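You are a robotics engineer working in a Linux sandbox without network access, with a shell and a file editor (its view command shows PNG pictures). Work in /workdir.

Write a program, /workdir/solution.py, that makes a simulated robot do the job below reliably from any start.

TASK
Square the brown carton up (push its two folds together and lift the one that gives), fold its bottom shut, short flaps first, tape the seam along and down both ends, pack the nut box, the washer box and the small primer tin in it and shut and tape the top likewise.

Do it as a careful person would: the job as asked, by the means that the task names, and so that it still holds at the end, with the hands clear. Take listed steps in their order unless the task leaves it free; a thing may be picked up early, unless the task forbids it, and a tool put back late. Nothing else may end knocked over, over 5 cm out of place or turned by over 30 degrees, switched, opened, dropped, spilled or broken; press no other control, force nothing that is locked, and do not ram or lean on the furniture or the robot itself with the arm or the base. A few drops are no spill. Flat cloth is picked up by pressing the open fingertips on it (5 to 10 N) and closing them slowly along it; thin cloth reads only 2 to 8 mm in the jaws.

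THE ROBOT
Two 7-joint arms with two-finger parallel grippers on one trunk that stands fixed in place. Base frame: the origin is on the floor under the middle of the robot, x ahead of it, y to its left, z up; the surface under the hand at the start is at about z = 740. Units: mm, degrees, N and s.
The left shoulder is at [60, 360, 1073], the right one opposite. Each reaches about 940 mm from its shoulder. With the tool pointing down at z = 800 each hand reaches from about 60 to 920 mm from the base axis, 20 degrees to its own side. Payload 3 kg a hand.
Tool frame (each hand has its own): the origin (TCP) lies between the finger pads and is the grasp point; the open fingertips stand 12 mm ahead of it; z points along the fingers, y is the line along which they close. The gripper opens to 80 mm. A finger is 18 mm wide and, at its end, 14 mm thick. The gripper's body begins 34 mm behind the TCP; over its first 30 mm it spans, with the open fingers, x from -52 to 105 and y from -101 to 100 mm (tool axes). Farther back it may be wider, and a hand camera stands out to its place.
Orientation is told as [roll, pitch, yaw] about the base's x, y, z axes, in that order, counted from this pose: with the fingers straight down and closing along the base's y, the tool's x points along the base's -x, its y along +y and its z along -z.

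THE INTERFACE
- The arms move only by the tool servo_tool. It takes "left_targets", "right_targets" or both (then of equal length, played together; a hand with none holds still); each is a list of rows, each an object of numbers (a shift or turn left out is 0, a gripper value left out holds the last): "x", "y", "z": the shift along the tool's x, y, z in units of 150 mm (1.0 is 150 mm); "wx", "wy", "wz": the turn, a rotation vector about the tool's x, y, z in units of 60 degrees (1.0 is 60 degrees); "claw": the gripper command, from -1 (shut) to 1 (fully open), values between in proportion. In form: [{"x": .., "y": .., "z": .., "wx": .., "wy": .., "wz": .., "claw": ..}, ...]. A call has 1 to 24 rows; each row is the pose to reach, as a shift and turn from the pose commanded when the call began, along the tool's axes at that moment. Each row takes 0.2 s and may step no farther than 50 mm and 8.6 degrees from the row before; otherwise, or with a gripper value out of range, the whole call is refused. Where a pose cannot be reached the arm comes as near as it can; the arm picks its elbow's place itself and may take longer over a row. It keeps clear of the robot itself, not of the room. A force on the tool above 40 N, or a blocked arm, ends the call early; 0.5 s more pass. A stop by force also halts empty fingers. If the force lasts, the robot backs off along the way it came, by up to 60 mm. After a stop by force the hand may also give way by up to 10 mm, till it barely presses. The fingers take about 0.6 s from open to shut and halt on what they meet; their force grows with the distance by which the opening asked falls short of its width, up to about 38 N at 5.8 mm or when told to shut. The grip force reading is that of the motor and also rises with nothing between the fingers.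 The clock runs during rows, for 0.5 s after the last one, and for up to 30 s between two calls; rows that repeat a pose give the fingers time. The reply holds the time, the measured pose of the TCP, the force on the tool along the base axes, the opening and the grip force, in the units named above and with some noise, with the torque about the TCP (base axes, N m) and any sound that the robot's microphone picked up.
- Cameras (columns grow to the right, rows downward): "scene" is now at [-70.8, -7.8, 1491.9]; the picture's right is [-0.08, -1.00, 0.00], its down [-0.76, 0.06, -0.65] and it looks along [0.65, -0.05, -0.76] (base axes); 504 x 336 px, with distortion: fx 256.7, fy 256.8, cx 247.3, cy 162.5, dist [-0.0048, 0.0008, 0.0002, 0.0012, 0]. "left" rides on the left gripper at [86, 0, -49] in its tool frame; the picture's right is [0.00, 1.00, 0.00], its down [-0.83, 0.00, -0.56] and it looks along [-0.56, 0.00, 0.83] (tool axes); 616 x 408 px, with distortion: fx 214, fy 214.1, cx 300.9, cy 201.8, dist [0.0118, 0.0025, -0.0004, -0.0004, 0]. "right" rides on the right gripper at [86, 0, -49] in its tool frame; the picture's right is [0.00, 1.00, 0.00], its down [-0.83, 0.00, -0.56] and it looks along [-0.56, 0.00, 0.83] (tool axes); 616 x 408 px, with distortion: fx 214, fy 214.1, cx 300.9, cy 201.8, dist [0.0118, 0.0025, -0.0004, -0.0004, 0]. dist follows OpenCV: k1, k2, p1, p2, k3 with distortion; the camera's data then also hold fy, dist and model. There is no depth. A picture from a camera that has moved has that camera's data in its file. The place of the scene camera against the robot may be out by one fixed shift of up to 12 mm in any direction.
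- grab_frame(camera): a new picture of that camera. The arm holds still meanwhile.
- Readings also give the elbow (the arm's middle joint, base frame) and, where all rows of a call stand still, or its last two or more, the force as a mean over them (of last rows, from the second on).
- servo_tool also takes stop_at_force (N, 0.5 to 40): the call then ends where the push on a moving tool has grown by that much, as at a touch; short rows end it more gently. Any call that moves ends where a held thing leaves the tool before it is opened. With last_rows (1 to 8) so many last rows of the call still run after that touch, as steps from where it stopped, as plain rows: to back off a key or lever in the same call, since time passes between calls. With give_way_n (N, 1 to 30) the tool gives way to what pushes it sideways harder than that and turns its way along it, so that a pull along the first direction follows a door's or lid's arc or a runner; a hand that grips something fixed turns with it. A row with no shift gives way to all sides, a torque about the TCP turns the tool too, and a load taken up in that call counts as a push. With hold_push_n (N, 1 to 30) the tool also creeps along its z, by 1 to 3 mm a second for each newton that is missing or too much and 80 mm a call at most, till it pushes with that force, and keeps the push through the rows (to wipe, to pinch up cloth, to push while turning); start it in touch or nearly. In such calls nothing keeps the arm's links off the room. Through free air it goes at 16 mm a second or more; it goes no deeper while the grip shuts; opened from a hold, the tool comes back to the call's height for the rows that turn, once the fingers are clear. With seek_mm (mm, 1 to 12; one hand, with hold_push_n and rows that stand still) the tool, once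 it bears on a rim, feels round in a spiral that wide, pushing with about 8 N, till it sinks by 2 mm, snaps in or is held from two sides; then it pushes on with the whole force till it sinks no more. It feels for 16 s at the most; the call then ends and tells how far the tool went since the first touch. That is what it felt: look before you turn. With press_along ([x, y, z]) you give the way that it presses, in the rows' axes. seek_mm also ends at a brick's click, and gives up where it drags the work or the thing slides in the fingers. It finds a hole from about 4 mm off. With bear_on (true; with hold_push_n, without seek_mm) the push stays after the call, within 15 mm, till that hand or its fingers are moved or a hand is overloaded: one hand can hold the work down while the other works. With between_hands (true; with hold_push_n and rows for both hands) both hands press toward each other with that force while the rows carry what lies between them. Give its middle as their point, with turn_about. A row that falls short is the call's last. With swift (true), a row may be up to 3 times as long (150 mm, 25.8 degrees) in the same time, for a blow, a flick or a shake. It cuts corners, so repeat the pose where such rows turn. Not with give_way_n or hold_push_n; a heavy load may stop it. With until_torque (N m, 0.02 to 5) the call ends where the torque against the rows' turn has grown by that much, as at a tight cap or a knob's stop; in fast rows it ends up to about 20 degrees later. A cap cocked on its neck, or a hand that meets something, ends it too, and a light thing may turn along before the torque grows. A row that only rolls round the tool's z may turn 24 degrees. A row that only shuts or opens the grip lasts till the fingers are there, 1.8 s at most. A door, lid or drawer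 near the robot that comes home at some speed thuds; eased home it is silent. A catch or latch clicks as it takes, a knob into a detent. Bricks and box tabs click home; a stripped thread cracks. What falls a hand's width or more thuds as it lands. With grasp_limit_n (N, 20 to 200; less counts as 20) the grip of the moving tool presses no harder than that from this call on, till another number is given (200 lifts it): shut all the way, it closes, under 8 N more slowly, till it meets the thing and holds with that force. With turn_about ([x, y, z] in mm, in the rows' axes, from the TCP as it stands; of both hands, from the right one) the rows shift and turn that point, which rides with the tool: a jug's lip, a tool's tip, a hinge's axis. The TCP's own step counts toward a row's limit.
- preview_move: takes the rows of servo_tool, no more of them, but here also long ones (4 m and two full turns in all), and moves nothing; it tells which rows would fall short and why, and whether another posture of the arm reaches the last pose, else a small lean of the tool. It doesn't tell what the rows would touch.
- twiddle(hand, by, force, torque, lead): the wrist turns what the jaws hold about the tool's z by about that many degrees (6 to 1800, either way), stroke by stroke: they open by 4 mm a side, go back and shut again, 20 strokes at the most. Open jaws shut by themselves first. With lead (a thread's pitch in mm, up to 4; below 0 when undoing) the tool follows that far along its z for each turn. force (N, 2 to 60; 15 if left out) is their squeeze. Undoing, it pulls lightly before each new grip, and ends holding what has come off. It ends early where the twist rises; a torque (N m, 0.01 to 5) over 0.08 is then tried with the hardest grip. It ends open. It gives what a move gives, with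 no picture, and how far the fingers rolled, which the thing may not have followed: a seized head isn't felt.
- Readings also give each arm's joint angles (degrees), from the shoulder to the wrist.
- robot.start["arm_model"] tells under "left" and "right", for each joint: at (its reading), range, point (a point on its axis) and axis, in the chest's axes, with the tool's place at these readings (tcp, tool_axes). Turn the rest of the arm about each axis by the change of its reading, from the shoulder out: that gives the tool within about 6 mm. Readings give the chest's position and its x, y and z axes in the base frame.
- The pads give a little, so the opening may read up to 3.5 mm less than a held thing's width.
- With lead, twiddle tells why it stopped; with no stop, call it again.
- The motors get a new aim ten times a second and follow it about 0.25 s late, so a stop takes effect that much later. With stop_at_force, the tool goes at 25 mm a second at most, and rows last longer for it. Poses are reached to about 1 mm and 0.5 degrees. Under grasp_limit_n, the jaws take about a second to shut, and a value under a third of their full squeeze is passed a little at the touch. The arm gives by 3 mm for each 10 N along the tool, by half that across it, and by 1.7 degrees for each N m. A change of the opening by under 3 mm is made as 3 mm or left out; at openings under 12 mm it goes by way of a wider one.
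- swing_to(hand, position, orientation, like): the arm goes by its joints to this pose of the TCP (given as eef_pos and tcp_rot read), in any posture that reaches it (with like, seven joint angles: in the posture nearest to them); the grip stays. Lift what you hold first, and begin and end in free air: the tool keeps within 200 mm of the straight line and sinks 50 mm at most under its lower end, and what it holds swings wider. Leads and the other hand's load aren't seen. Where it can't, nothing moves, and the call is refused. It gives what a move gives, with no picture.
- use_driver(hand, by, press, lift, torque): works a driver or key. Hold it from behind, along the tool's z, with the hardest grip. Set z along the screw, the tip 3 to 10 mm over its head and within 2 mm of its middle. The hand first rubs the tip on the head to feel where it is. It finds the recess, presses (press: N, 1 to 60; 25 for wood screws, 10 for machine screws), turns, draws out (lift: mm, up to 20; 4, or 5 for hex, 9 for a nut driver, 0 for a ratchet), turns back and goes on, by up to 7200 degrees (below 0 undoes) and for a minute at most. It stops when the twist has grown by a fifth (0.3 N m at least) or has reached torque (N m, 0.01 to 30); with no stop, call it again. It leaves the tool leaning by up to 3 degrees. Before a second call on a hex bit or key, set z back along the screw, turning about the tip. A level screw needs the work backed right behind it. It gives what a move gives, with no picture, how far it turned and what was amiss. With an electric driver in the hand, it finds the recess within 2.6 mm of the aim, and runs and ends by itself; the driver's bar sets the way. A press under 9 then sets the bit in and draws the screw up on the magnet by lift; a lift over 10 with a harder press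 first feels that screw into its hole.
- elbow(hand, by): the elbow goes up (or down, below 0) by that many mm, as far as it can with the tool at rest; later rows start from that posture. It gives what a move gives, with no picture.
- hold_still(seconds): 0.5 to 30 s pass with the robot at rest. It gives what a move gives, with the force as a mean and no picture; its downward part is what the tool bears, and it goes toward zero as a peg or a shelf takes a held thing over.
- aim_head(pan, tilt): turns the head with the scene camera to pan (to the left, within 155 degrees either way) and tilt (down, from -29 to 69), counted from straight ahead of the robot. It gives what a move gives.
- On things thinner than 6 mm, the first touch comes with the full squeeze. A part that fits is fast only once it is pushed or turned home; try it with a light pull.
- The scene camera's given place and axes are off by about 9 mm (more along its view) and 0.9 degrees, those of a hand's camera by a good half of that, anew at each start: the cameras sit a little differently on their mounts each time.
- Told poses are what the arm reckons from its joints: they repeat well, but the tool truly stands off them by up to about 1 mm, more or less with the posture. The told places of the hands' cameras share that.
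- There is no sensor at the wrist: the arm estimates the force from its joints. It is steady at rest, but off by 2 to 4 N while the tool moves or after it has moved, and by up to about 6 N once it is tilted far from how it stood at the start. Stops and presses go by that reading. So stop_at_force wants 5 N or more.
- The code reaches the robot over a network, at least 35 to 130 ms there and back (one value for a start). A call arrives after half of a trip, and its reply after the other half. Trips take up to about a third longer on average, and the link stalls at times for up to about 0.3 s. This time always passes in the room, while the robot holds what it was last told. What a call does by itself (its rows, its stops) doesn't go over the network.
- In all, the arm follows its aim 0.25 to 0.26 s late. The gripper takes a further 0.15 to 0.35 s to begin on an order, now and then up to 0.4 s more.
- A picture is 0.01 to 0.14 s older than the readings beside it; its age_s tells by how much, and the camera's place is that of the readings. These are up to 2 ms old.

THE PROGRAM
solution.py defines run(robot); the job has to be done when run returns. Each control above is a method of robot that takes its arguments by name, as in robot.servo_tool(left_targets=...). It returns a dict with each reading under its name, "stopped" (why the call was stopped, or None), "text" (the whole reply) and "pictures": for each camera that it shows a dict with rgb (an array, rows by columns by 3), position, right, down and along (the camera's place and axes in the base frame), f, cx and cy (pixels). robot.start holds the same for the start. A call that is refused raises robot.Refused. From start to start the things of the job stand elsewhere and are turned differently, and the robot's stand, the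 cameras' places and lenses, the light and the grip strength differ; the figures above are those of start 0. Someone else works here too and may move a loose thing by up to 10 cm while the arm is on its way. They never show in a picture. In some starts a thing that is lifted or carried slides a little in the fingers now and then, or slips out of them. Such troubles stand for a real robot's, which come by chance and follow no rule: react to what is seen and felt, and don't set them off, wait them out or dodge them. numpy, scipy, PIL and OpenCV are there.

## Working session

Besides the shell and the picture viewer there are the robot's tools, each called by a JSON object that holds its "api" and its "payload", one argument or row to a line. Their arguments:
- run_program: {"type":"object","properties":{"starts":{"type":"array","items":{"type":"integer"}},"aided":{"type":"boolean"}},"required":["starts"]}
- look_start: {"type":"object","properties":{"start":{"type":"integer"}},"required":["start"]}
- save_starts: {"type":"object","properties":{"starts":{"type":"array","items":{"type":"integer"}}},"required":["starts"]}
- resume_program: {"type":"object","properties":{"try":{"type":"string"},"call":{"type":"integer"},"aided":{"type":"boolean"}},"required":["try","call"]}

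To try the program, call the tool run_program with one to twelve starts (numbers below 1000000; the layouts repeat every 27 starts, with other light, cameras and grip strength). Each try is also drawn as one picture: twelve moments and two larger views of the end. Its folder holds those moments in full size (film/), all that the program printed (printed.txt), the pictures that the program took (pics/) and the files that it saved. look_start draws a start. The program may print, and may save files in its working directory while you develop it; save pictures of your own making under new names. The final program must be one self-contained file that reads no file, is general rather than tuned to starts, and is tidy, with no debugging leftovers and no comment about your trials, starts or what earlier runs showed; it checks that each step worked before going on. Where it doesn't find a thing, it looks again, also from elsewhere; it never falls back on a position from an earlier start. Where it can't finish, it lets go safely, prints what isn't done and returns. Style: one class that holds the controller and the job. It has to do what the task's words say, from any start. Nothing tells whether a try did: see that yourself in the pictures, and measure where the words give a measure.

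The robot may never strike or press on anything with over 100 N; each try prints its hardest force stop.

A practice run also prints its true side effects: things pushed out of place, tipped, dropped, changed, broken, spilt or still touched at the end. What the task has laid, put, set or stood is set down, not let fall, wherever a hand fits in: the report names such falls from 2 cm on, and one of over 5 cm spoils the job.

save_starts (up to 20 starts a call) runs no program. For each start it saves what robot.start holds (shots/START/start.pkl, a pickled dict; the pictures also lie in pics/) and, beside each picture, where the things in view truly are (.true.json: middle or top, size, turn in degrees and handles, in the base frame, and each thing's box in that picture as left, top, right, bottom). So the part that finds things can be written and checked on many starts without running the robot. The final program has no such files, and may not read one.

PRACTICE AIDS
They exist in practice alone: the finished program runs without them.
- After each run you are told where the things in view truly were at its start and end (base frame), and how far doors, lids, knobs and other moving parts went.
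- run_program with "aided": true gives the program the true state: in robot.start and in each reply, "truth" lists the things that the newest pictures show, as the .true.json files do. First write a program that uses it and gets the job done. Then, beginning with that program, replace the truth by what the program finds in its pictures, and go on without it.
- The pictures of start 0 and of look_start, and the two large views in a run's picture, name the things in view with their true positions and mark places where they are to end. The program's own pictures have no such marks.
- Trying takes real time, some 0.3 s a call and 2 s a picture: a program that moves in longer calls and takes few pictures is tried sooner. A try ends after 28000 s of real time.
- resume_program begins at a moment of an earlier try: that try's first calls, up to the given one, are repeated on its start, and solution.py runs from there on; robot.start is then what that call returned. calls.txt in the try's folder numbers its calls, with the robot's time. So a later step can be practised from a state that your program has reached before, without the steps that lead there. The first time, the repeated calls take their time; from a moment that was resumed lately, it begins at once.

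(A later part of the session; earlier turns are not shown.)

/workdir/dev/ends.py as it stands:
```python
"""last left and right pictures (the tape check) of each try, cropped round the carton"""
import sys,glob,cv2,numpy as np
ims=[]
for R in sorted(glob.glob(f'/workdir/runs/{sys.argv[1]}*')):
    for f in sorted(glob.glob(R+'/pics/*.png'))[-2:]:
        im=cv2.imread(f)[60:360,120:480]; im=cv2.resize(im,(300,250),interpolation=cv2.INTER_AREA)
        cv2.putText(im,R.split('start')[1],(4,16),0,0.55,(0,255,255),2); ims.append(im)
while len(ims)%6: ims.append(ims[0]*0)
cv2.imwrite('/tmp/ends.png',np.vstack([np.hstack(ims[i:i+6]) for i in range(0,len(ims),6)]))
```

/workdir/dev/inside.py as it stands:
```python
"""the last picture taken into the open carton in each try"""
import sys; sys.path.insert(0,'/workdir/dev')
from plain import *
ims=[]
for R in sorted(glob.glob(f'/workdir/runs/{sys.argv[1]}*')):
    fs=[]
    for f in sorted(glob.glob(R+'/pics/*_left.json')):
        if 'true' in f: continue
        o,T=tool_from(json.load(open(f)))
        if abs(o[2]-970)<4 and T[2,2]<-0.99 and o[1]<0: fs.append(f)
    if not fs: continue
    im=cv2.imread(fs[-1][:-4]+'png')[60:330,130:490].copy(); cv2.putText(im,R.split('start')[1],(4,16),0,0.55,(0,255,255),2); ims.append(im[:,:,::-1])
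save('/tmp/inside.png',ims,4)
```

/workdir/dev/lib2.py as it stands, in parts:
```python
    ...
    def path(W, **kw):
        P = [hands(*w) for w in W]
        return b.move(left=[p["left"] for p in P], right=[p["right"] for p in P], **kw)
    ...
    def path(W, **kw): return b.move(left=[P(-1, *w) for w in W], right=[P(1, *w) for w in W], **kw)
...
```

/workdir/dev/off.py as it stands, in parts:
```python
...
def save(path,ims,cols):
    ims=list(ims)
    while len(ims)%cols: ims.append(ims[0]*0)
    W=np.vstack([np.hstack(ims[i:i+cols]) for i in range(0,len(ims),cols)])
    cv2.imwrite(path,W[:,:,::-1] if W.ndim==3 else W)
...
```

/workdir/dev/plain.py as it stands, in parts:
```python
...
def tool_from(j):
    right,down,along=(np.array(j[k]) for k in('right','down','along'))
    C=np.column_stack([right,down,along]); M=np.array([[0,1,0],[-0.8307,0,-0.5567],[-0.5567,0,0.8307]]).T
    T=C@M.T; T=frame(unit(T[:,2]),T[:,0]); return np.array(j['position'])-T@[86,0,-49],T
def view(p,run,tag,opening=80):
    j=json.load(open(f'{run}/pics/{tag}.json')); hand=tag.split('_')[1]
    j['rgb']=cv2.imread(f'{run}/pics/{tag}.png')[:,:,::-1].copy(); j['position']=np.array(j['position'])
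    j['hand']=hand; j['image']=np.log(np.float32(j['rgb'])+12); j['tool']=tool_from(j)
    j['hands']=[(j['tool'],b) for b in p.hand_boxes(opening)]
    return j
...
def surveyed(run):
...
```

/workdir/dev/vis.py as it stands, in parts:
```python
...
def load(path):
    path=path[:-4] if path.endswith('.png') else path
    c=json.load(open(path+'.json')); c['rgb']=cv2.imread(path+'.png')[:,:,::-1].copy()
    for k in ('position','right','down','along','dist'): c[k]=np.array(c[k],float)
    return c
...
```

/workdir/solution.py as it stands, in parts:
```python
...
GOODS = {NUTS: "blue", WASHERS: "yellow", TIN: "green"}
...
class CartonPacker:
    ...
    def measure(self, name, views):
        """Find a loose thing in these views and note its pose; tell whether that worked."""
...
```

{"api": "run_program", "payload": {
  "starts": [127,128,129,130,131,132,133,135,136,138,140,141],
  "aided": false
}}

```text
start 127: the program ran to its end; ended at 700 s after 319 calls; force stops 0; side effects: none; picture: runs/084_start127/film.png
truly, at the start (base frame, mm): brown carton middle [657.0, -100.0, 742.0], turned -87.0 degrees; nut box middle [849.0, 208.0, 759.0], turned -55.0 degrees; brown carton inside top [612.0, -102.0, 828.0], turned -87.0 degrees; washer box middle [744.0, 196.0, 756.0], turned 83.0 degrees; small primer tin middle [648.0, 152.0, 760.0], turned -53.0 degrees; brown carton back bottom flap middle [572.0, -274.0, 752.0], turned to 0.0 degrees (shut 90.0, open 0.0); brown carton front bottom flap middle [563.0, -105.0, 742.0], turned to 0.0 degrees (shut 90.0, open 0.0); brown carton back wall middle [666.0, -269.0, 752.0], turned to 178.0 degrees (shut 90.0, open 0.0); brown carton left bottom flap middle [565.0, -69.0, 749.0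], turned to 0.0 degrees (shut 90.0, open 0.0); brown carton left wall middle [655.0, -64.0, 749.0], turned to 2.0 degrees (shut 90.0, open 0.0); brown carton back top flap middle [760.0, -264.0, 752.0], turned to 0.0 degrees (shut 90.0, open 0.0); brown carton front top flap middle [751.0, -94.0, 742.0], turned to 0.0 degrees (shut 90.0, open 0.0); brown carton left top flap middle [745.0, -60.0, 749.0], turned to 0.0 degrees (shut 90.0, open 0.0)
truly, at the end (base frame, mm): brown carton middle [653.0, -227.0, 792.0], turned 177.0 degrees; red tape gun middle [766.0, -585.0, 769.0], turned 24.0 degrees; brown carton front top flap middle [655.0, -184.0, 843.0], turned to 90.2 degrees (shut 90.0, open 0.0); brown carton right top flap middle [578.0, -136.0, 839.0], turned to 90.0 degrees (shut 90.0, open 0.0)
truly, parts that move: brown carton back bottom flap turns from 90 (shut) to 0 (open) degrees: 0 at the start, -0.1 to 90 on the way, 90 at the end; brown carton front bottom flap turns from 90 (shut) to 0 (open) degrees: 0 at the start, -0.1 to 90.1 on the way, 90 at the end; brown carton back wall turns from 90 (shut) to 0 (open) degrees: 178 at the start, 48.5 to 178 on the way, 90.3 at the end; brown carton left bottom flap turns from 90 (shut) to 0 (open) degrees: 0 at the start, 0 to 118.3 on the way, 89.7 at the end; brown carton left wall turns from 90 (shut) to 0 (open) degrees: 2 at the start, 2 to 131.5 on the way, 89.7 at the end; brown carton back top flap turns from 90 (shut) to 0 (open) degrees: 0 at the start, -0.3 to 90.3 on the way, 90.3 at the end; brown carton front top flap turns from 90 (shut) to 0 (open) degrees: 0 at the start, 0 to 90.3 on the way, 90.2 at the end; brown carton left top flap turns from 90 (shut) to 0 (open) degrees: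 0 at the start, 0 to 119.1 on the way, 90 at the end
All done.

start 128: the program ran to its end; ended at 715 s after 324 calls; force stops 0; side effects: none; picture: runs/084_start128/film.png
truly, at the start (base frame, mm): brown carton middle [660.0, -83.0, 742.0], turned -75.0 degrees; nut box middle [576.0, 141.0, 759.0], turned 111.0 degrees; brown carton inside top [617.0, -95.0, 828.0], turned -75.0 degrees; washer box middle [844.0, 133.0, 756.0], turned -67.0 degrees; small primer tin middle [688.0, 118.0, 760.0], turned -161.0 degrees; brown carton back bottom flap middle [614.0, -271.0, 752.0], turned to 0.0 degrees (shut 90.0, open 0.0); brown carton back wall middle [704.0, -247.0, 752.0], turned to 178.0 degrees (shut 90.0, open 0.0); brown carton front bottom flap middle [569.0, -108.0, 742.0], turned to 0.0 degrees (shut 90.0, open 0.0); brown carton left bottom flap middle [564.0, -73.0, 749.0], turned to 0.0 degrees (shut 90.0, open 0.0); brown carton left wall middle [651.0, -49.0, 749.0], turned to 2.0 degrees (shut 90.0, open 0.0); brown carton back top flap middle [795.0, -222.0, 752.0], turned to 0.0 degrees (shut 90.0, open 0.0); brown carton front top flap middle [751.0, -58.0, 742.0], turned to 0.0 degrees (shut 90.0, open 0.0); brown carton left top flap middle [738.0, -26.0, 749.0], turned to 0.0 degrees (shut 90.0, open 0.0)
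truly, at the end (base frame, mm): brown carton middle [636.0, -236.0, 792.0], turned 178.0 degrees; red tape gun middle [694.0, -636.0, 769.0], turned 8.0 degrees; brown carton front top flap middle [638.0, -193.0, 843.0], turned to 90.2 degrees (shut 90.0, open 0.0); brown carton right top flap middle [561.0, -146.0, 839.0], turned to 90.0 degrees (shut 90.0, open 0.0)
truly, parts that move: brown carton back bottom flap turns from 90 (shut) to 0 (open) degrees: 0 at the start, -0.4 to 90.2 on the way, 90 at the end; brown carton back wall turns from 90 (shut) to 0 (open) degrees: 178 at the start, 48 to 178 on the way, 90.2 at the end; brown carton front bottom flap turns from 90 (shut) to 0 (open) degrees: 0 at the start, -0.4 to 90.3 on the way, 90 at the end; brown carton left bottom flap turns from 90 (shut) to 0 (open) degrees: 0 at the start, 0 to 118.6 on the way, 89.7 at the end; brown carton left wall turns from 90 (shut) to 0 (open) degrees: 2 at the start, 2 to 132 on the way, 89.8 at the end; brown carton back top flap turns from 90 (shut) to 0 (open) degrees: 0 at the start, -0.2 to 90.3 on the way, 90.3 at the end; brown carton front top flap turns from 90 (shut) to 0 (open) degrees: 0 at the start, 0 to 90.3 on the way, 90.2 at the end; brown carton left top flap turns from 90 (shut) to 0 (open) degrees: 0 at the start, 0 to 120.2 on the way, 90 at the end
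All done.

start 129: the program ran to its end; ended at 787 s after 350 calls; force stops 0; side effects: none; picture: runs/084_start129/film.png
truly, at the start (base frame, mm): brown carton middle [555.0, -272.0, 742.0], turned -67.0 degrees; nut box middle [466.0, -22.0, 759.0], turned 99.0 degrees; brown carton inside top [514.0, -289.0, 828.0], turned -67.0 degrees; washer box middle [585.0, -65.0, 756.0], turned 167.0 degrees; small primer tin middle [576.0, 49.0, 760.0], turned 119.0 degrees; brown carton left bottom flap middle [458.0, -274.0, 749.0], turned to 0.0 degrees (shut 90.0, open 0.0); brown carton front bottom flap middle [468.0, -308.0, 742.0], turned to 0.0 degrees (shut 90.0, open 0.0); brown carton left wall middle [541.0, -240.0, 749.0], turned to 2.0 degrees (shut 90.0, open 0.0); brown carton back bottom flap middle [534.0, -465.0, 752.0], turned to 0.0 degrees (shut 90.0, open 0.0); brown carton back wall middle [620.0, -429.0, 752.0], turned to 178.0 degrees (shut 90.0, open 0.0); brown carton left top flap middle [624.0, -205.0, 749.0], turned to 0.0 degrees (shut 90.0, open 0.0); brown carton front top flap middle [642.0, -236.0, 742.0], turned to 0.0 degrees (shut 90.0, open 0.0); brown carton back top flap middle [707.0, -393.0, 752.0], turned to 0.0 degrees (shut 90.0, open 0.0)
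truly, at the end (base frame, mm): brown carton middle [598.0, -235.0, 792.0], turned -173.0 degrees; brown carton front top flap middle [593.0, -192.0, 843.0], turned to 90.2 degrees (shut 90.0, open 0.0); brown carton right top flap middle [510.0, -158.0, 839.0], turned to 90.0 degrees (shut 90.0, open 0.0); brown carton right wall middle [467.0, -163.0, 792.0], turned to 89.8 degrees (shut 90.0, open 0.0); red tape gun middle [698.0, -768.0, 769.0], turned 17.0 degrees
truly, parts that move: brown carton left bottom flap turns from 90 (shut) to 0 (open) degrees: 0 at the start, 0 to 120.1 on the way, 89.7 at the end; brown carton front bottom flap turns from 90 (shut) to 0 (open) degrees: 0 at the start, -0.3 to 90.3 on the way, 90 at the end; brown carton left wall turns from 90 (shut) to 0 (open) degrees: 2 at the start, 2 to 132.1 on the way, 89.8 at the end; brown carton back bottom flap turns from 90 (shut) to 0 (open) degrees: 0 at the start, -0.4 to 90.3 on the way, 90 at the end; brown carton back wall turns from 90 (shut) to 0 (open) degrees: 178 at the start, 47.9 to 178 on the way, 90.2 at the end; brown carton left top flap turns from 90 (shut) to 0 (open) degrees: 0 at the start, 0 to 121.9 on the way, 90 at the end; brown carton front top flap turns from 90 (shut) to 0 (open) degrees: 0 at the start, -0.2 to 90.3 on the way, 90.2 at the end; brown carton back top flap turns from 90 (shut) to 0 (open) degrees: 0 at the start, -0.4 to 90.3 on the way, 90.3 at the end
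All done.

start 130: the program ran to its end; ended at 745 s after 343 calls; force stops 0; side effects: none; picture: runs/084_start130/film.png
truly, at the start (base frame, mm): brown carton middle [740.0, -115.0, 742.0], turned -90.0 degrees; nut box middle [691.0, 84.0, 759.0], turned 156.0 degrees; brown carton inside top [695.0, -115.0, 828.0], turned -90.0 degrees; washer box middle [594.0, 77.0, 756.0], turned 99.0 degrees; small primer tin middle [591.0, 172.0, 760.0], turned -163.0 degrees; brown carton back bottom flap middle [646.0, -285.0, 752.0], turned to 0.0 degrees (shut 90.0, open 0.0); brown carton right bottom flap middle [650.0, -320.0, 745.0], turned to -0.0 degrees (shut 90.0, open 0.0); brown carton front bottom flap middle [646.0, -115.0, 742.0], turned to 0.0 degrees (shut 90.0, open 0.0); brown carton back wall middle [740.0, -285.0, 752.0], turned to 178.0 degrees (shut 90.0, open 0.0); brown carton left bottom flap middle [650.0, -80.0, 749.0], turned to 0.0 degrees (shut 90.0, open 0.0); brown carton left wall middle [740.0, -80.0, 749.0], turned to 2.0 degrees (shut 90.0, open 0.0)
truly, at the end (base frame, mm): brown carton middle [655.0, -233.0, 792.0], turned 178.0 degrees; brown carton front top flap middle [656.0, -190.0, 843.0], turned to 90.2 degrees (shut 90.0, open 0.0); red tape gun middle [779.0, -573.0, 769.0], turned 10.0 degrees; brown carton right top flap middle [579.0, -143.0, 839.0], turned to 90.0 degrees (shut 90.0, open 0.0)
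truly, parts that move: brown carton back bottom flap turns from 90 (shut) to 0 (open) degrees: 0 at the start, 0 to 90.2 on the way, 90 at the end; brown carton right bottom flap turns from 90 (shut) to 0 (open) degrees: -0 at the start, -0 to 119.1 on the way, 89.7 at the end; brown carton front bottom flap turns from 90 (shut) to 0 (open) degrees: 0 at the start, -0.1 to 90.2 on the way, 90 at the end; brown carton back wall turns from 90 (shut) to 0 (open) degrees: 178 at the start, 47.8 to 178 on the way, 90.2 at the end; brown carton left bottom flap turns from 90 (shut) to 0 (open) degrees: 0 at the start, 0 to 117.5 on the way, 89.7 at the end; brown carton left wall turns from 90 (shut) to 0 (open) degrees: 2 at the start, 2 to 132.2 on the way, 89.8 at the end; brown carton right wall turns from 90 (shut) to 0 (open) degrees: 2 at the start, 2 to 90.8 on the way, 89.8 at the end; brown carton right top flap turns from 90 (shut) to 0 (open) degrees: -0 at the start, -0 to 118.6 on the way, 90 at the end
All done.

start 131: the program ran to its end; ended at 772 s after 347 calls; force stops 0; side effects: none; picture: runs/084_start131/film.png
truly, at the start (base frame, mm): brown carton middle [690.0, -165.0, 742.0], turned -90.0 degrees; nut box middle [578.0, 56.0, 759.0], turned 180.0 degrees; brown carton inside top [645.0, -165.0, 828.0], turned -90.0 degrees; washer box middle [663.0, 13.0, 756.0], turned -89.0 degrees; small primer tin middle [794.0, 136.0, 760.0], turned -90.0 degrees; brown carton back bottom flap middle [596.0, -335.0, 752.0], turned to 0.0 degrees (shut 90.0, open 0.0); brown carton front bottom flap middle [596.0, -165.0, 742.0], turned to 0.0 degrees (shut 90.0, open 0.0); brown carton left bottom flap middle [600.0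, -130.0, 749.0], turned to 0.0 degrees (shut 90.0, open 0.0); brown carton back wall middle [690.0, -335.0, 752.0], turned to 178.0 degrees (shut 90.0, open 0.0); brown carton left wall middle [690.0, -130.0, 749.0], turned to 2.0 degrees (shut 90.0, open 0.0); brown carton back top flap middle [784.0, -335.0, 752.0], turned to 0.0 degrees (shut 90.0, open 0.0); brown carton front top flap middle [784.0, -165.0, 742.0], turned to 0.0 degrees (shut 90.0, open 0.0); brown carton left top flap middle [780.0, -130.0, 749.0], turned to 0.0 degrees (shut 90.0, open 0.0)
truly, at the end (base frame, mm): brown carton middle [636.0, -236.0, 792.0], turned 178.0 degrees; red tape gun middle [725.0, -628.0, 769.0], turned 10.0 degrees; brown carton front top flap middle [638.0, -193.0, 843.0], turned to 90.1 degrees (shut 90.0, open 0.0); brown carton right top flap middle [561.0, -146.0, 839.0], turned to 89.9 degrees (shut 90.0, open 0.0)
truly, parts that move: brown carton back bottom flap turns from 90 (shut) to 0 (open) degrees: 0 at the start, -0.1 to 90.3 on the way, 90 at the end; brown carton front bottom flap turns from 90 (shut) to 0 (open) degrees: 0 at the start, -0.1 to 90.3 on the way, 90 at the end; brown carton left bottom flap turns from 90 (shut) to 0 (open) degrees: 0 at the start, 0 to 118.2 on the way, 89.7 at the end; brown carton back wall turns from 90 (shut) to 0 (open) degrees: 178 at the start, 47.9 to 178 on the way, 90.2 at the end; brown carton left wall turns from 90 (shut) to 0 (open) degrees: 2 at the start, 2 to 132.1 on the way, 89.8 at the end; brown carton back top flap turns from 90 (shut) to 0 (open) degrees: 0 at the start, -0.3 to 90.2 on the way, 90.2 at the end; brown carton front top flap turns from 90 (shut) to 0 (open) degrees: 0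 at the start, -0.1 to 90.3 on the way, 90.1 at the end; brown carton left top flap turns from 90 (shut) to 0 (open) degrees: 0 at the start, 0 to 120.2 on the way, 89.9 at the end
Trying to pack the small primer tin: the small primer tin slipped out of the fingers.
All done.

start 132: the program ran to its end; ended at 708 s after 315 calls; force stops 0; side effects: none; picture: runs/084_start132/film.png
truly, at the start (base frame, mm): brown carton middle [625.0, -86.0, 742.0], turned -63.0 degrees; nut box middle [654.0, 140.0, 759.0], turned 94.0 degrees; brown carton inside top [585.0, -106.0, 828.0], turned -63.0 degrees; washer box middle [811.0, 282.0, 756.0], turned 6.0 degrees; small primer tin middle [758.0, 182.0, 760.0], turned 174.0 degrees; brown carton back bottom flap middle [617.0, -280.0, 752.0], turned to 0.0 degrees (shut 90.0, open 0.0); brown carton back wall middle [701.0, -238.0, 752.0], turned to 178.0 degrees (shut 90.0, open 0.0); brown carton front bottom flap middle [541.0, -128.0, 742.0], turned to 0.0 degrees (shut 90.0, open 0.0); brown carton left bottom flap middle [529.0, -95.0, 749.0], turned to 0.0 degrees (shut 90.0, open 0.0); brown carton left wall middle [609.0, -54.0, 749.0], turned to 2.0 degrees (shut 90.0, open 0.0); brown carton back top flap middle [785.0, -196.0, 752.0], turned to 0.0 degrees (shut 90.0, open 0.0); brown carton front top flap middle [709.0, -44.0, 742.0], turned to 0.0 degrees (shut 90.0, open 0.0); brown carton left top flap middle [689.0, -14.0, 749.0], turned to 0.0 degrees (shut 90.0, open 0.0); red tape gun middle [744.0, -519.0, 769.0], turned 0.0 degrees
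truly, at the end (base frame, mm): brown carton middle [630.0, -236.0, 792.0], turned 177.0 degrees; red tape gun middle [746.0, -519.0, 769.0], turned 0.0 degrees; brown carton front top flap middle [632.0, -193.0, 843.0], turned to 90.2 degrees (shut 90.0, open 0.0); brown carton right top flap middle [555.0, -146.0, 839.0], turned to 90.0 degrees (shut 90.0, open 0.0)
truly, parts that move: brown carton back bottom flap turns from 90 (shut) to 0 (open) degrees: 0 at the start, -0.2 to 90.2 on the way, 90 at the end; brown carton back wall turns from 90 (shut) to 0 (open) degrees: 178 at the start, 48.1 to 178 on the way, 90.3 at the end; brown carton front bottom flap turns from 90 (shut) to 0 (open) degrees: 0 at the start, -0.1 to 90.3 on the way, 90 at the end; brown carton left bottom flap turns from 90 (shut) to 0 (open) degrees: 0 at the start, 0 to 118.5 on the way, 89.7 at the end; brown carton left wall turns from 90 (shut) to 0 (open) degrees: 2 at the start, 2 to 131.9 on the way, 89.7 at the end; brown carton back top flap turns from 90 (shut) to 0 (open) degrees: 0 at the start, 0 to 90.3 on the way, 90.3 at the end; brown carton front top flap turns from 90 (shut) to 0 (open) degrees: 0 at the start, -0.4 to 90.3 on the way, 90.2 at the end; brown carton left top flap turns from 90 (shut) to 0 (open) degrees: 0 at the start, 0 to 120.4 on the way, 90 at the end
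All done.

start 133: the program ran to its end; ended at 755 s after 334 calls; force stops 0; side effects: none; picture: runs/084_start133/film.png
truly, at the start (base frame, mm): brown carton middle [671.0, -216.0, 742.0], turned -80.0 degrees; nut box middle [635.0, 41.0, 759.0], turned -109.0 degrees; brown carton inside top [627.0, -224.0, 828.0], turned -80.0 degrees; washer box middle [785.0, 82.0, 756.0], turned -4.0 degrees; small primer tin middle [701.0, 186.0, 760.0], turned -58.0 degrees; brown carton left bottom flap middle [576.0, -198.0, 749.0], turned to 0.0 degrees (shut 90.0, open 0.0); brown carton front bottom flap middle [579.0, -233.0, 742.0], turned to 0.0 degrees (shut 90.0, open 0.0); brown carton back bottom flap middle [608.0, -400.0, 752.0], turned to 0.0 degrees (shut 90.0, open 0.0); brown carton left wall middle [665.0, -182.0, 749.0], turned to 2.0 degrees (shut 90.0, open 0.0); brown carton back wall middle [701.0, -384.0, 752.0], turned to 178.0 degrees (shut 90.0, open 0.0); brown carton left top flap middle [753.0, -166.0, 749.0], turned to 0.0 degrees (shut 90.0, open 0.0); brown carton front top flap middle [763.0, -200.0, 742.0], turned to 0.0 degrees (shut 90.0, open 0.0); brown carton back top flap middle [793.0, -367.0, 752.0], turned to 0.0 degrees (shut 90.0, open 0.0)
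truly, at the end (base frame, mm): brown carton middle [654.0, -227.0, 792.0], turned 179.0 degrees; brown carton front top flap middle [655.0, -184.0, 843.0], turned to 90.2 degrees (shut 90.0, open 0.0); brown carton right top flap middle [578.0, -139.0, 839.0], turned to 89.9 degrees (shut 90.0, open 0.0)
truly, parts that move: brown carton left bottom flap turns from 90 (shut) to 0 (open) degrees: 0 at the start, 0 to 117.2 on the way, 89.7 at the end; brown carton front bottom flap turns from 90 (shut) to 0 (open) degrees: 0 at the start, -0.4 to 90.1 on the way, 90 at the end; brown carton back bottom flap turns from 90 (shut) to 0 (open) degrees: 0 at the start, -0.4 to 90.1 on the way, 90 at the end; brown carton left wall turns from 90 (shut) to 0 (open) degrees: 2 at the start, 2 to 131.9 on the way, 89.8 at the end; brown carton back wall turns from 90 (shut) to 0 (open) degrees: 178 at the start, 48.1 to 178 on the way, 90.2 at the end; brown carton left top flap turns from 90 (shut) to 0 (open) degrees: 0 at the start, 0 to 120.1 on the way, 89.9 at the end; brown carton front top flap turns from 90 (shut) to 0 (open) degrees: 0 at the start, -0.2 to 90.3 on the way, 90.2 at the end; brown carton back top flap turns from 90 (shut) to 0 (open) degrees: 0 at the start, -0.1 to 90.2 on the way, 90.2 at the end
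All done.

start 135: the program ran to its end; ended at 673 s after 308 calls; force stops 0; side effects: none; picture: runs/084_start135/film.png
truly, at the start (base frame, mm): brown carton middle [551.0, -152.0, 742.0], turned -61.0 degrees; nut box middle [725.0, 138.0, 759.0], turned -68.0 degrees; brown carton inside top [512.0, -174.0, 828.0], turned -61.0 degrees; washer box middle [551.0, 178.0, 756.0], turned 109.0 degrees; small primer tin middle [459.0, 99.0, 760.0], turned 52.0 degrees; brown carton front bottom flap middle [469.0, -198.0, 742.0], turned to 0.0 degrees (shut 90.0, open 0.0); brown carton left bottom flap middle [455.0, -165.0, 749.0], turned to 0.0 degrees (shut 90.0, open 0.0); brown carton left wall middle [534.0, -121.0, 749.0], turned to 2.0 degrees (shut 90.0, open 0.0); brown carton back bottom flap middle [551.0, -346.0, 752.0], turned to 0.0 degrees (shut 90.0, open 0.0); brown carton back wall middle [633.0, -301.0, 752.0], turned to 178.0 degrees (shut 90.0, open 0.0); brown carton left top flap middle [612.0, -78.0, 749.0], turned to 0.0 degrees (shut 90.0, open 0.0); brown carton front top flap middle [633.0, -107.0, 742.0], turned to 0.0 degrees (shut 90.0, open 0.0); brown carton back top flap middle [715.0, -255.0, 752.0], turned to 0.0 degrees (shut 90.0, open 0.0)
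truly, at the end (base frame, mm): brown carton middle [597.0, -252.0, 792.0], turned -174.0 degrees; brown carton front top flap middle [593.0, -209.0, 843.0], turned to 90.2 degrees (shut 90.0, open 0.0); brown carton right top flap middle [509.0, -174.0, 839.0], turned to 90.0 degrees (shut 90.0, open 0.0); brown carton right wall middle [467.0, -179.0, 792.0], turned to 89.8 degrees (shut 90.0, open 0.0); red tape gun middle [758.0, -647.0, 769.0], turned -14.0 degrees; brown carton back top flap middle [583.0, -122.0, 843.0], turned to 90.3 degrees (shut 90.0, open 0.0)
truly, parts that move: brown carton front bottom flap turns from 90 (shut) to 0 (open) degrees: 0 at the start, -0.2 to 90.3 on the way, 90 at the end; brown carton left bottom flap turns from 90 (shut) to 0 (open) degrees: 0 at the start, 0 to 119.7 on the way, 89.7 at the end; brown carton left wall turns from 90 (shut) to 0 (open) degrees: 2 at the start, 2 to 132.3 on the way, 89.8 at the end; brown carton back bottom flap turns from 90 (shut) to 0 (open) degrees: 0 at the start, -0.1 to 90.3 on the way, 90 at the end; brown carton back wall turns from 90 (shut) to 0 (open) degrees: 178 at the start, 47.7 to 178 on the way, 90.2 at the end; brown carton left top flap turns from 90 (shut) to 0 (open) degrees: 0 at the start, 0 to 120.2 on the way, 90 at the end; brown carton front top flap turns from 90 (shut) to 0 (open) degrees: 0 at the start, 0 to 90.3 on the way, 90.2 at the end; brown carton back top flap turns from 90 (shut) to 0 (open) degrees: 0 at the start, -0.2 to 90.3 on the way, 90.3 at the end
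All done.

start 136: the program ran to its end; ended at 722 s after 322 calls; force stops 0; side effects: none; picture: runs/084_start136/film.png
truly, at the start (base frame, mm): brown carton middle [694.0, -114.0, 742.0], turned -116.0 degrees; nut box middle [607.0, 251.0, 759.0], turned -149.0 degrees; brown carton inside top [654.0, -94.0, 828.0], turned -116.0 degrees; washer box middle [560.0, 76.0, 756.0], turned 95.0 degrees; small primer tin middle [639.0, 114.0, 760.0], turned 154.0 degrees; brown carton back bottom flap middle [535.0, -226.0, 752.0], turned to 0.0 degrees (shut 90.0, open 0.0); brown carton right bottom flap middle [523.0, -259.0, 745.0], turned to -0.0 degrees (shut 90.0, open 0.0); brown carton back wall middle [620.0, -267.0, 752.0], turned to 178.0 degrees (shut 90.0, open 0.0); brown carton back top flap middle [704.0, -308.0, 752.0], turned to 0.0 degrees (shut 90.0, open 0.0); brown carton front bottom flap middle [609.0, -73.0, 742.0], turned to 0.0 degrees (shut 90.0, open 0.0); brown carton left bottom flap middle [628.0, -43.0, 749.0], turned to 0.0 degrees (shut 90.0, open 0.0); brown carton left wall middle [709.0, -82.0, 749.0], turned to 2.0 degrees (shut 90.0, open 0.0); brown carton front top flap middle [778.0, -155.0, 742.0], turned to 0.0 degrees (shut 90.0, open 0.0)
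truly, at the end (base frame, mm): brown carton middle [618.0, -237.0, 792.0], turned -179.0 degrees; red tape gun middle [715.0, -581.0, 769.0], turned 0.0 degrees; brown carton front top flap middle [618.0, -194.0, 843.0], turned to 90.2 degrees (shut 90.0, open 0.0); brown carton right top flap middle [538.0, -151.0, 839.0], turned to 90.0 degrees (shut 90.0, open 0.0); brown carton right wall middle [495.0, -152.0, 792.0], turned to 89.8 degrees (shut 90.0, open 0.0)
truly, parts that move: brown carton back bottom flap turns from 90 (shut) to 0 (open) degrees: 0 at the start, -0.1 to 90.2 on the way, 90 at the end; brown carton right bottom flap turns from 90 (shut) to 0 (open) degrees: -0 at the start, -0 to 120.3 on the way, 89.8 at the end; brown carton back wall turns from 90 (shut) to 0 (open) degrees: 178 at the start, 47.7 to 178 on the way, 90.2 at the end; brown carton back top flap turns from 90 (shut) to 0 (open) degrees: 0 at the start, -0.1 to 90.3 on the way, 90.3 at the end; brown carton front bottom flap turns from 90 (shut) to 0 (open) degrees: 0 at the start, -0.1 to 90.3 on the way, 90 at the end; brown carton left bottom flap turns from 90 (shut) to 0 (open) degrees: 0 at the start, 0 to 118.7 on the way, 89.7 at the end; brown carton left wall turns from 90 (shut) to 0 (open) degrees: 2 at the start, 2 to 132.3 on the way, 89.8 at the end; brown carton front top flap turns from 90 (shut) to 0 (open) degrees: 0 at the start, -0.1 to 90.3 on the way, 90.2 at the end
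All done.

start 138: the program ran to its end; ended at 714 s after 324 calls; force stops 0; side effects: none; picture: runs/084_start138/film.png
truly, at the start (base frame, mm): brown carton middle [690.0, -165.0, 742.0], turned -90.0 degrees; nut box middle [554.0, 156.0, 759.0], turned 54.0 degrees; brown carton inside top [645.0, -165.0, 828.0], turned -90.0 degrees; washer box middle [679.0, 27.0, 756.0], turned 129.0 degrees; small primer tin middle [679.0, 211.0, 760.0], turned -43.0 degrees; brown carton back bottom flap middle [596.0, -335.0, 752.0], turned to 0.0 degrees (shut 90.0, open 0.0); brown carton back wall middle [690.0, -335.0, 752.0], turned to 178.0 degrees (shut 90.0, open 0.0); brown carton front bottom flap middle [596.0, -165.0, 742.0], turned to 0.0 degrees (shut 90.0, open 0.0); brown carton back top flap middle [784.0, -335.0, 752.0], turned to 0.0 degrees (shut 90.0, open 0.0); brown carton left bottom flap middle [600.0, -130.0, 749.0], turned to 0.0 degrees (shut 90.0, open 0.0); brown carton left wall middle [690.0, -130.0, 749.0], turned to 2.0 degrees (shut 90.0, open 0.0); brown carton front top flap middle [784.0, -165.0, 742.0], turned to 0.0 degrees (shut 90.0, open 0.0); brown carton left top flap middle [780.0, -130.0, 749.0], turned to 0.0 degrees (shut 90.0, open 0.0); red tape gun middle [724.0, -626.0, 769.0], turned 10.0 degrees
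truly, at the end (base frame, mm): brown carton middle [635.0, -235.0, 792.0], turned 177.0 degrees; red tape gun middle [729.0, -625.0, 769.0], turned 10.0 degrees; brown carton front top flap middle [638.0, -192.0, 843.0], turned to 90.2 degrees (shut 90.0, open 0.0); brown carton right top flap middle [561.0, -144.0, 839.0], turned to 90.0 degrees (shut 90.0, open 0.0)
truly, parts that move: brown carton back bottom flap turns from 90 (shut) to 0 (open) degrees: 0 at the start, -0.1 to 90.2 on the way, 90 at the end; brown carton back wall turns from 90 (shut) to 0 (open) degrees: 178 at the start, 47.9 to 178 on the way, 90.2 at the end; brown carton front bottom flap turns from 90 (shut) to 0 (open) degrees: 0 at the start, -0.2 to 90.3 on the way, 90 at the end; brown carton back top flap turns from 90 (shut) to 0 (open) degrees: 0 at the start, -0.4 to 90.2 on the way, 90.2 at the end; brown carton left bottom flap turns from 90 (shut) to 0 (open) degrees: 0 at the start, 0 to 118.5 on the way, 89.7 at the end; brown carton left wall turns from 90 (shut) to 0 (open) degrees: 2 at the start, 2 to 132.1 on the way, 89.8 at the end; brown carton front top flap turns from 90 (shut) to 0 (open) degrees: 0 at the start, -0.2 to 90.3 on the way, 90.2 at the end; brown carton left top flap turns from 90 (shut) to 0 (open) degrees: 0 at the start, 0 to 119.7 on the way, 90 at the end
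All done.

start 140: the program ran to its end; ended at 794 s after 354 calls; force stops 0; side effects: none; picture: runs/084_start140/film.png
truly, at the start (base frame, mm): brown carton middle [681.0, -208.0, 742.0], turned -88.0 degrees; nut box middle [550.0, 85.0, 759.0], turned -82.0 degrees; brown carton inside top [636.0, -210.0, 828.0], turned -88.0 degrees; washer box middle [743.0, 21.0, 756.0], turned 110.0 degrees; small primer tin middle [648.0, -12.0, 760.0], turned -136.0 degrees; brown carton back bottom flap middle [593.0, -382.0, 752.0], turned to 0.0 degrees (shut 90.0, open 0.0); brown carton back wall middle [687.0, -378.0, 752.0], turned to 178.0 degrees (shut 90.0, open 0.0); brown carton front bottom flap middle [587.0, -212.0, 742.0], turned to 0.0 degrees (shut 90.0, open 0.0); brown carton left bottom flap middle [589.0, -177.0, 749.0], turned to 0.0 degrees (shut 90.0, open 0.0); brown carton left wall middle [679.0, -173.0, 749.0], turned to 2.0 degrees (shut 90.0, open 0.0); brown carton back top flap middle [781.0, -374.0, 752.0], turned to 0.0 degrees (shut 90.0, open 0.0); brown carton front top flap middle [774.0, -205.0, 742.0], turned to 0.0 degrees (shut 90.0, open 0.0); brown carton left top flap middle [769.0, -170.0, 749.0], turned to 0.0 degrees (shut 90.0, open 0.0); red tape gun middle [724.0, -626.0, 769.0], turned 10.0 degrees
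truly, at the end (base frame, mm): brown carton middle [638.0, -233.0, 792.0], turned 179.0 degrees; red tape gun middle [726.0, -623.0, 769.0], turned 10.0 degrees; brown carton front top flap middle [639.0, -190.0, 843.0], turned to 90.2 degrees (shut 90.0, open 0.0); brown carton right top flap middle [560.0, -144.0, 839.0], turned to 90.0 degrees (shut 90.0, open 0.0)
truly, parts that move: brown carton back bottom flap turns from 90 (shut) to 0 (open) degrees: 0 at the start, -0.5 to 90.1 on the way, 90 at the end; brown carton back wall turns from 90 (shut) to 0 (open) degrees: 178 at the start, 48.8 to 178 on the way, 90.3 at the end; brown carton front bottom flap turns from 90 (shut) to 0 (open) degrees: 0 at the start, -0.4 to 90.2 on the way, 90 at the end; brown carton left bottom flap turns from 90 (shut) to 0 (open) degrees: 0 at the start, 0 to 118.1 on the way, 89.7 at the end; brown carton left wall turns from 90 (shut) to 0 (open) degrees: 2 at the start, 2 to 131.2 on the way, 89.7 at the end; brown carton back top flap turns from 90 (shut) to 0 (open) degrees: 0 at the start, -0.1 to 90.3 on the way, 90.3 at the end; brown carton front top flap turns from 90 (shut) to 0 (open) degrees: 0 at the start, -0.5 to 90.3 on the way, 90.2 at the end; brown carton left top flap turns from 90 (shut) to 0 (open) degrees: 0 at the start, 0 to 118.9 on the way, 90 at the end
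Trying to bring the washer box within reach: the washer box is not in the fingers.
All done.

start 141: the program ran to its end; ended at 726 s after 331 calls; force stops 0; side effects: none; picture: runs/084_start141/film.png
truly, at the start (base frame, mm): brown carton middle [597.0, -196.0, 742.0], turned -75.0 degrees; nut box middle [475.0, 95.0, 759.0], turned -86.0 degrees; brown carton inside top [554.0, -207.0, 828.0], turned -75.0 degrees; washer box middle [745.0, 122.0, 756.0], turned 1.0 degrees; small primer tin middle [546.0, 265.0, 760.0], turned 28.0 degrees; brown carton back bottom flap middle [550.0, -384.0, 752.0], turned to 0.0 degrees (shut 90.0, open 0.0); brown carton back wall middle [641.0, -360.0, 752.0], turned to 178.0 degrees (shut 90.0, open 0.0); brown carton back top flap middle [732.0, -336.0, 752.0], turned to 0.0 degrees (shut 90.0, open 0.0); brown carton front bottom flap middle [507.0, -220.0, 742.0], turned to 0.0 degrees (shut 90.0, open 0.0); brown carton left bottom flap middle [501.0, -185.0, 749.0], turned to 0.0 degrees (shut 90.0, open 0.0); brown carton left wall middle [588.0, -162.0, 749.0], turned to 2.0 degrees (shut 90.0, open 0.0); brown carton front top flap middle [688.0, -171.0, 742.0], turned to 0.0 degrees (shut 90.0, open 0.0); brown carton left top flap middle [675.0, -139.0, 749.0], turned to 0.0 degrees (shut 90.0, open 0.0); red tape gun middle [599.0, -646.0, 769.0], turned 1.0 degrees; carton leaflet middle [875.0, -157.0, 873.0], turned -73.0 degrees
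truly, at the end (base frame, mm): brown carton middle [567.0, -275.0, 792.0], turned -177.0 degrees; red tape gun middle [601.0, -646.0, 769.0], turned 1.0 degrees; brown carton front top flap middle [565.0, -232.0, 843.0], turned to 90.2 degrees (shut 90.0, open 0.0); brown carton right top flap middle [484.0, -192.0, 839.0], turned to 90.0 degrees (shut 90.0, open 0.0); brown carton right wall middle [441.0, -194.0, 792.0], turned to 89.7 degrees (shut 90.0, open 0.0); brown carton back top flap middle [560.0, -145.0, 843.0], turned to 90.3 degrees (shut 90.0, open 0.0)
truly, parts that move: brown carton back bottom flap turns from 90 (shut) to 0 (open) degrees: 0 at the start, -0.4 to 90.2 on the way, 90 at the end; brown carton back wall turns from 90 (shut) to 0 (open) degrees: 178 at the start, 47.9 to 178 on the way, 90.3 at the end; brown carton back top flap turns from 90 (shut) to 0 (open) degrees: 0 at the start, -0.3 to 90.3 on the way, 90.3 at the end; brown carton front bottom flap turns from 90 (shut) to 0 (open) degrees: 0 at the start, -0.4 to 90.3 on the way, 90 at the end; brown carton left bottom flap turns from 90 (shut) to 0 (open) degrees: 0 at the start, 0 to 121.5 on the way, 89.7 at the end; brown carton left wall turns from 90 (shut) to 0 (open) degrees: 2 at the start, 2 to 132.1 on the way, 89.7 at the end; brown carton front top flap turns from 90 (shut) to 0 (open) degrees: 0 at the start, -0.1 to 90.3 on the way, 90.2 at the end; brown carton left top flap turns from 90 (shut) to 0 (open) degrees: 0 at the start, 0 to 120.7 on the way, 90 at the end
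All done.
```

```bash
cd /workdir && python3 dev/ends.py 084 && python3 dev/inside.py 084 && python3 - <<'EOF'
import sys; sys.path.insert(0,'/workdir/dev')
from plain import *
run='/workdir/runs/084_start140'
p,vs=surveyed(run); ims=[]
for f in sorted(glob.glob(run+'/pics/*t.json')):
    tag=f.split('/')[-1][:-5]; n=int(tag[:3]); o,T=tool_from(json.load(open(f)))
    if o[2]<870 and n<90:
        v=view(p,run,tag); out=[]
        for g in GOODS:
            if p.measure(g,[v]): q=p.things[g]; out.append((g[:3],*map(int,q[0][:2].round()),round(np.degrees(np.arctan2(q[1][1,0],q[1][0,0])))))
        print(tag,o.round(),'lean',round(np.degrees(np.arcsin(T[2,0]))),out)
        ims.append(cv2.resize(v['rgb'],None,fx=0.55,fy=0.55))
save('/tmp/x.png',ims[:8],4)
EOF
md5sum solution.py
```

```text
019_left [742.  25. 838.] lean -10 [('was', 743, 20, 110), ('sma', 648, -14, 0)]
034_left [741.  24. 838.] lean -11 [('was', 828, 23, 113), ('sma', 648, -13, 0)]
038_left [820.  42. 836.] lean 40 [('was', 827, 23, 112), ('sma', 648, -12, 0)]
053_left [656. 268. 837.] lean 39 [('nut', 547, 112, 96), ('was', 638, 275, 160)]
058_left [649. -14. 844.] lean -1 [('nut', 550, 82, 99), ('sma', 648, -13, 0)]
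070_left [703. 124. 844.] lean -1 [('sma', 702, 125, 0)]
074_left [ 588. -148.  829.] lean 0 []
075_right [ 707. -442.  830.] lean -1 []
086_left [644. -16. 829.] lean -9 []
087_right [ 661. -413.  844.] lean 0 []
8a73013fc8239af402e49d32fc1fe3b5  solution.py
```

View /tmp/ends.png

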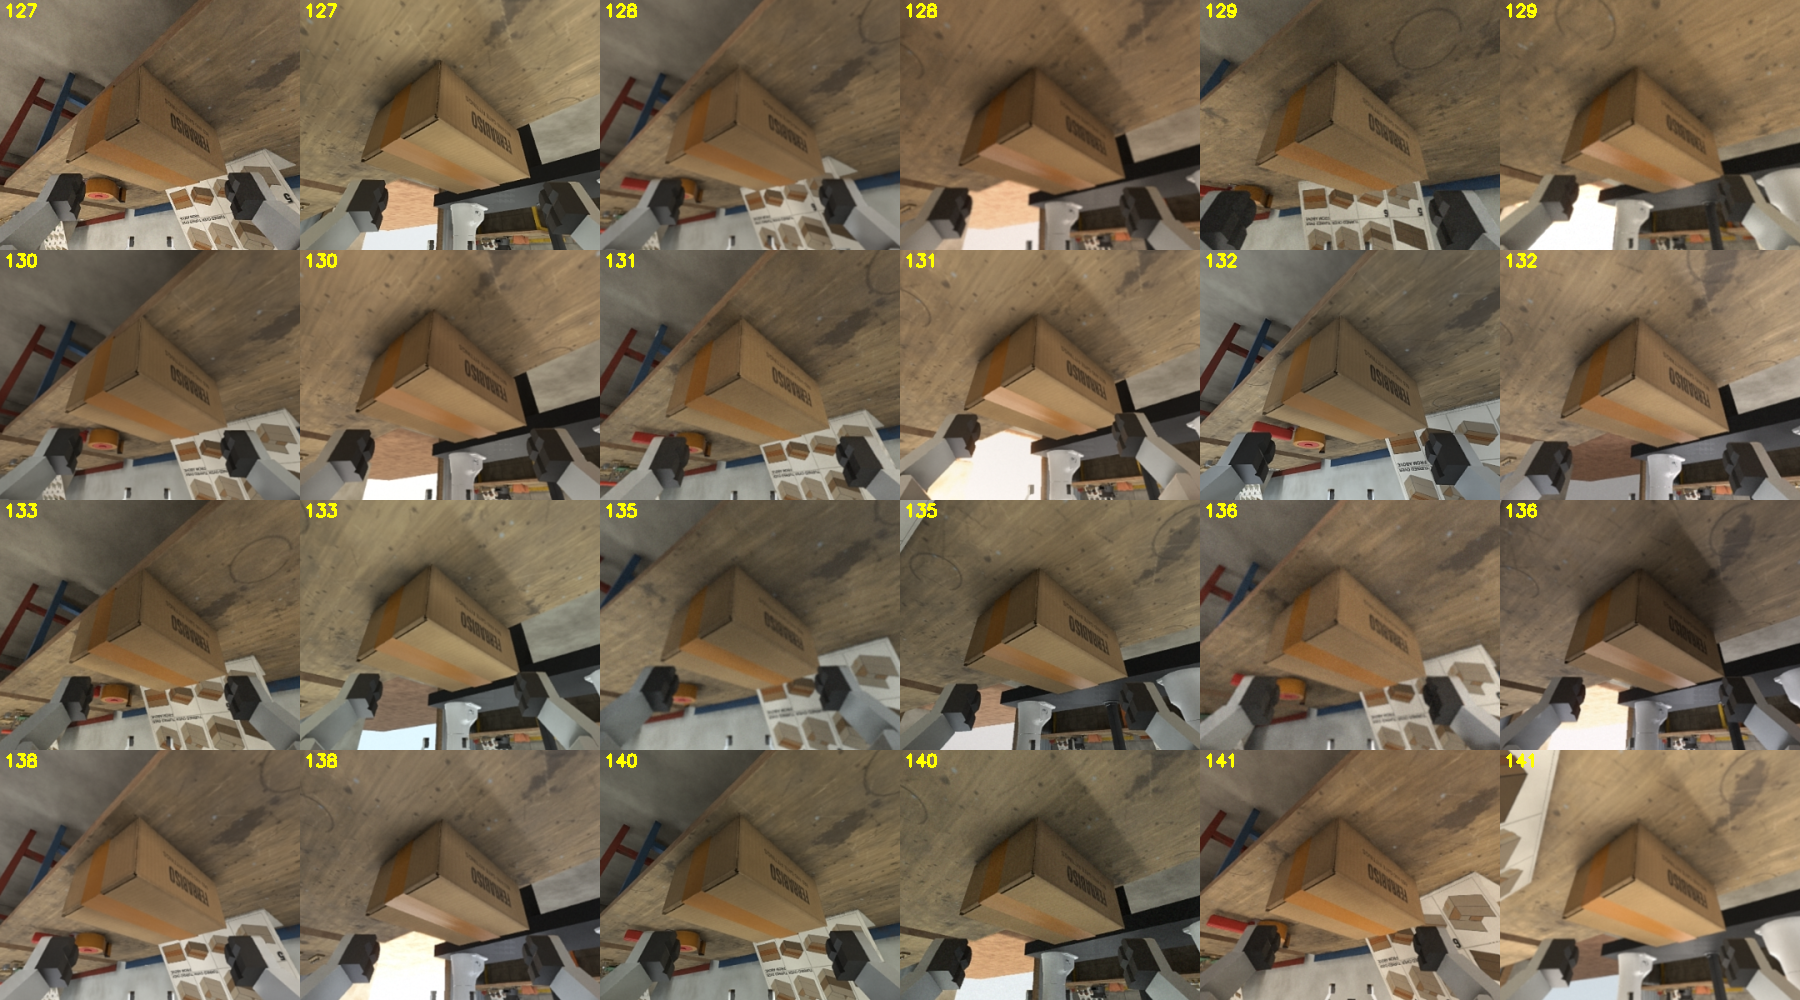

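View /tmp/inside.png

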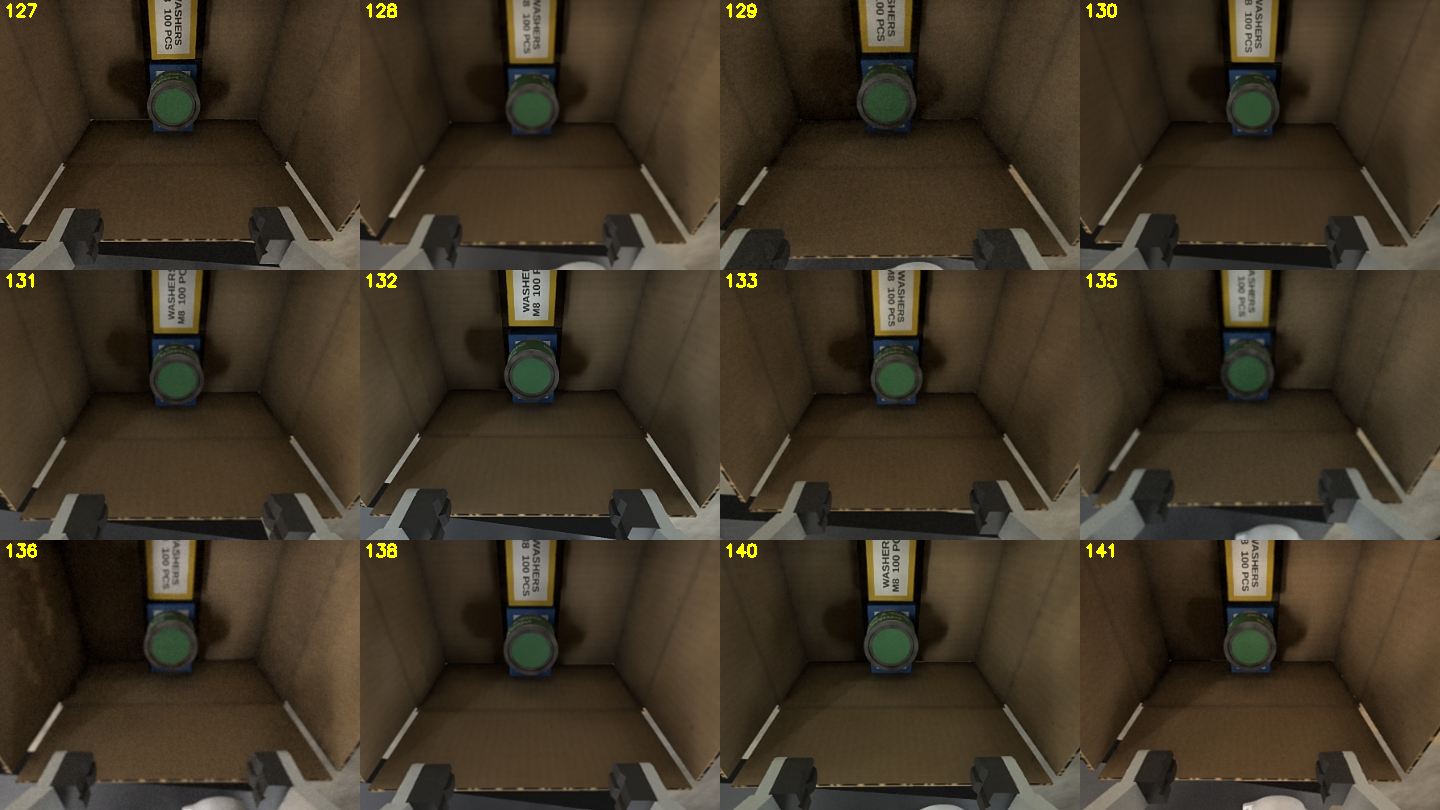

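View /tmp/x.png

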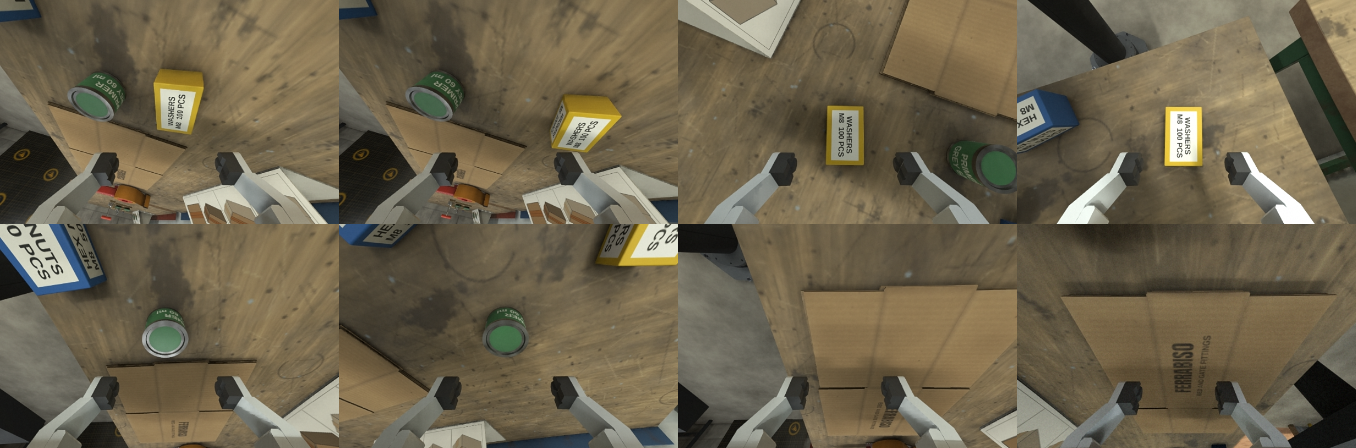

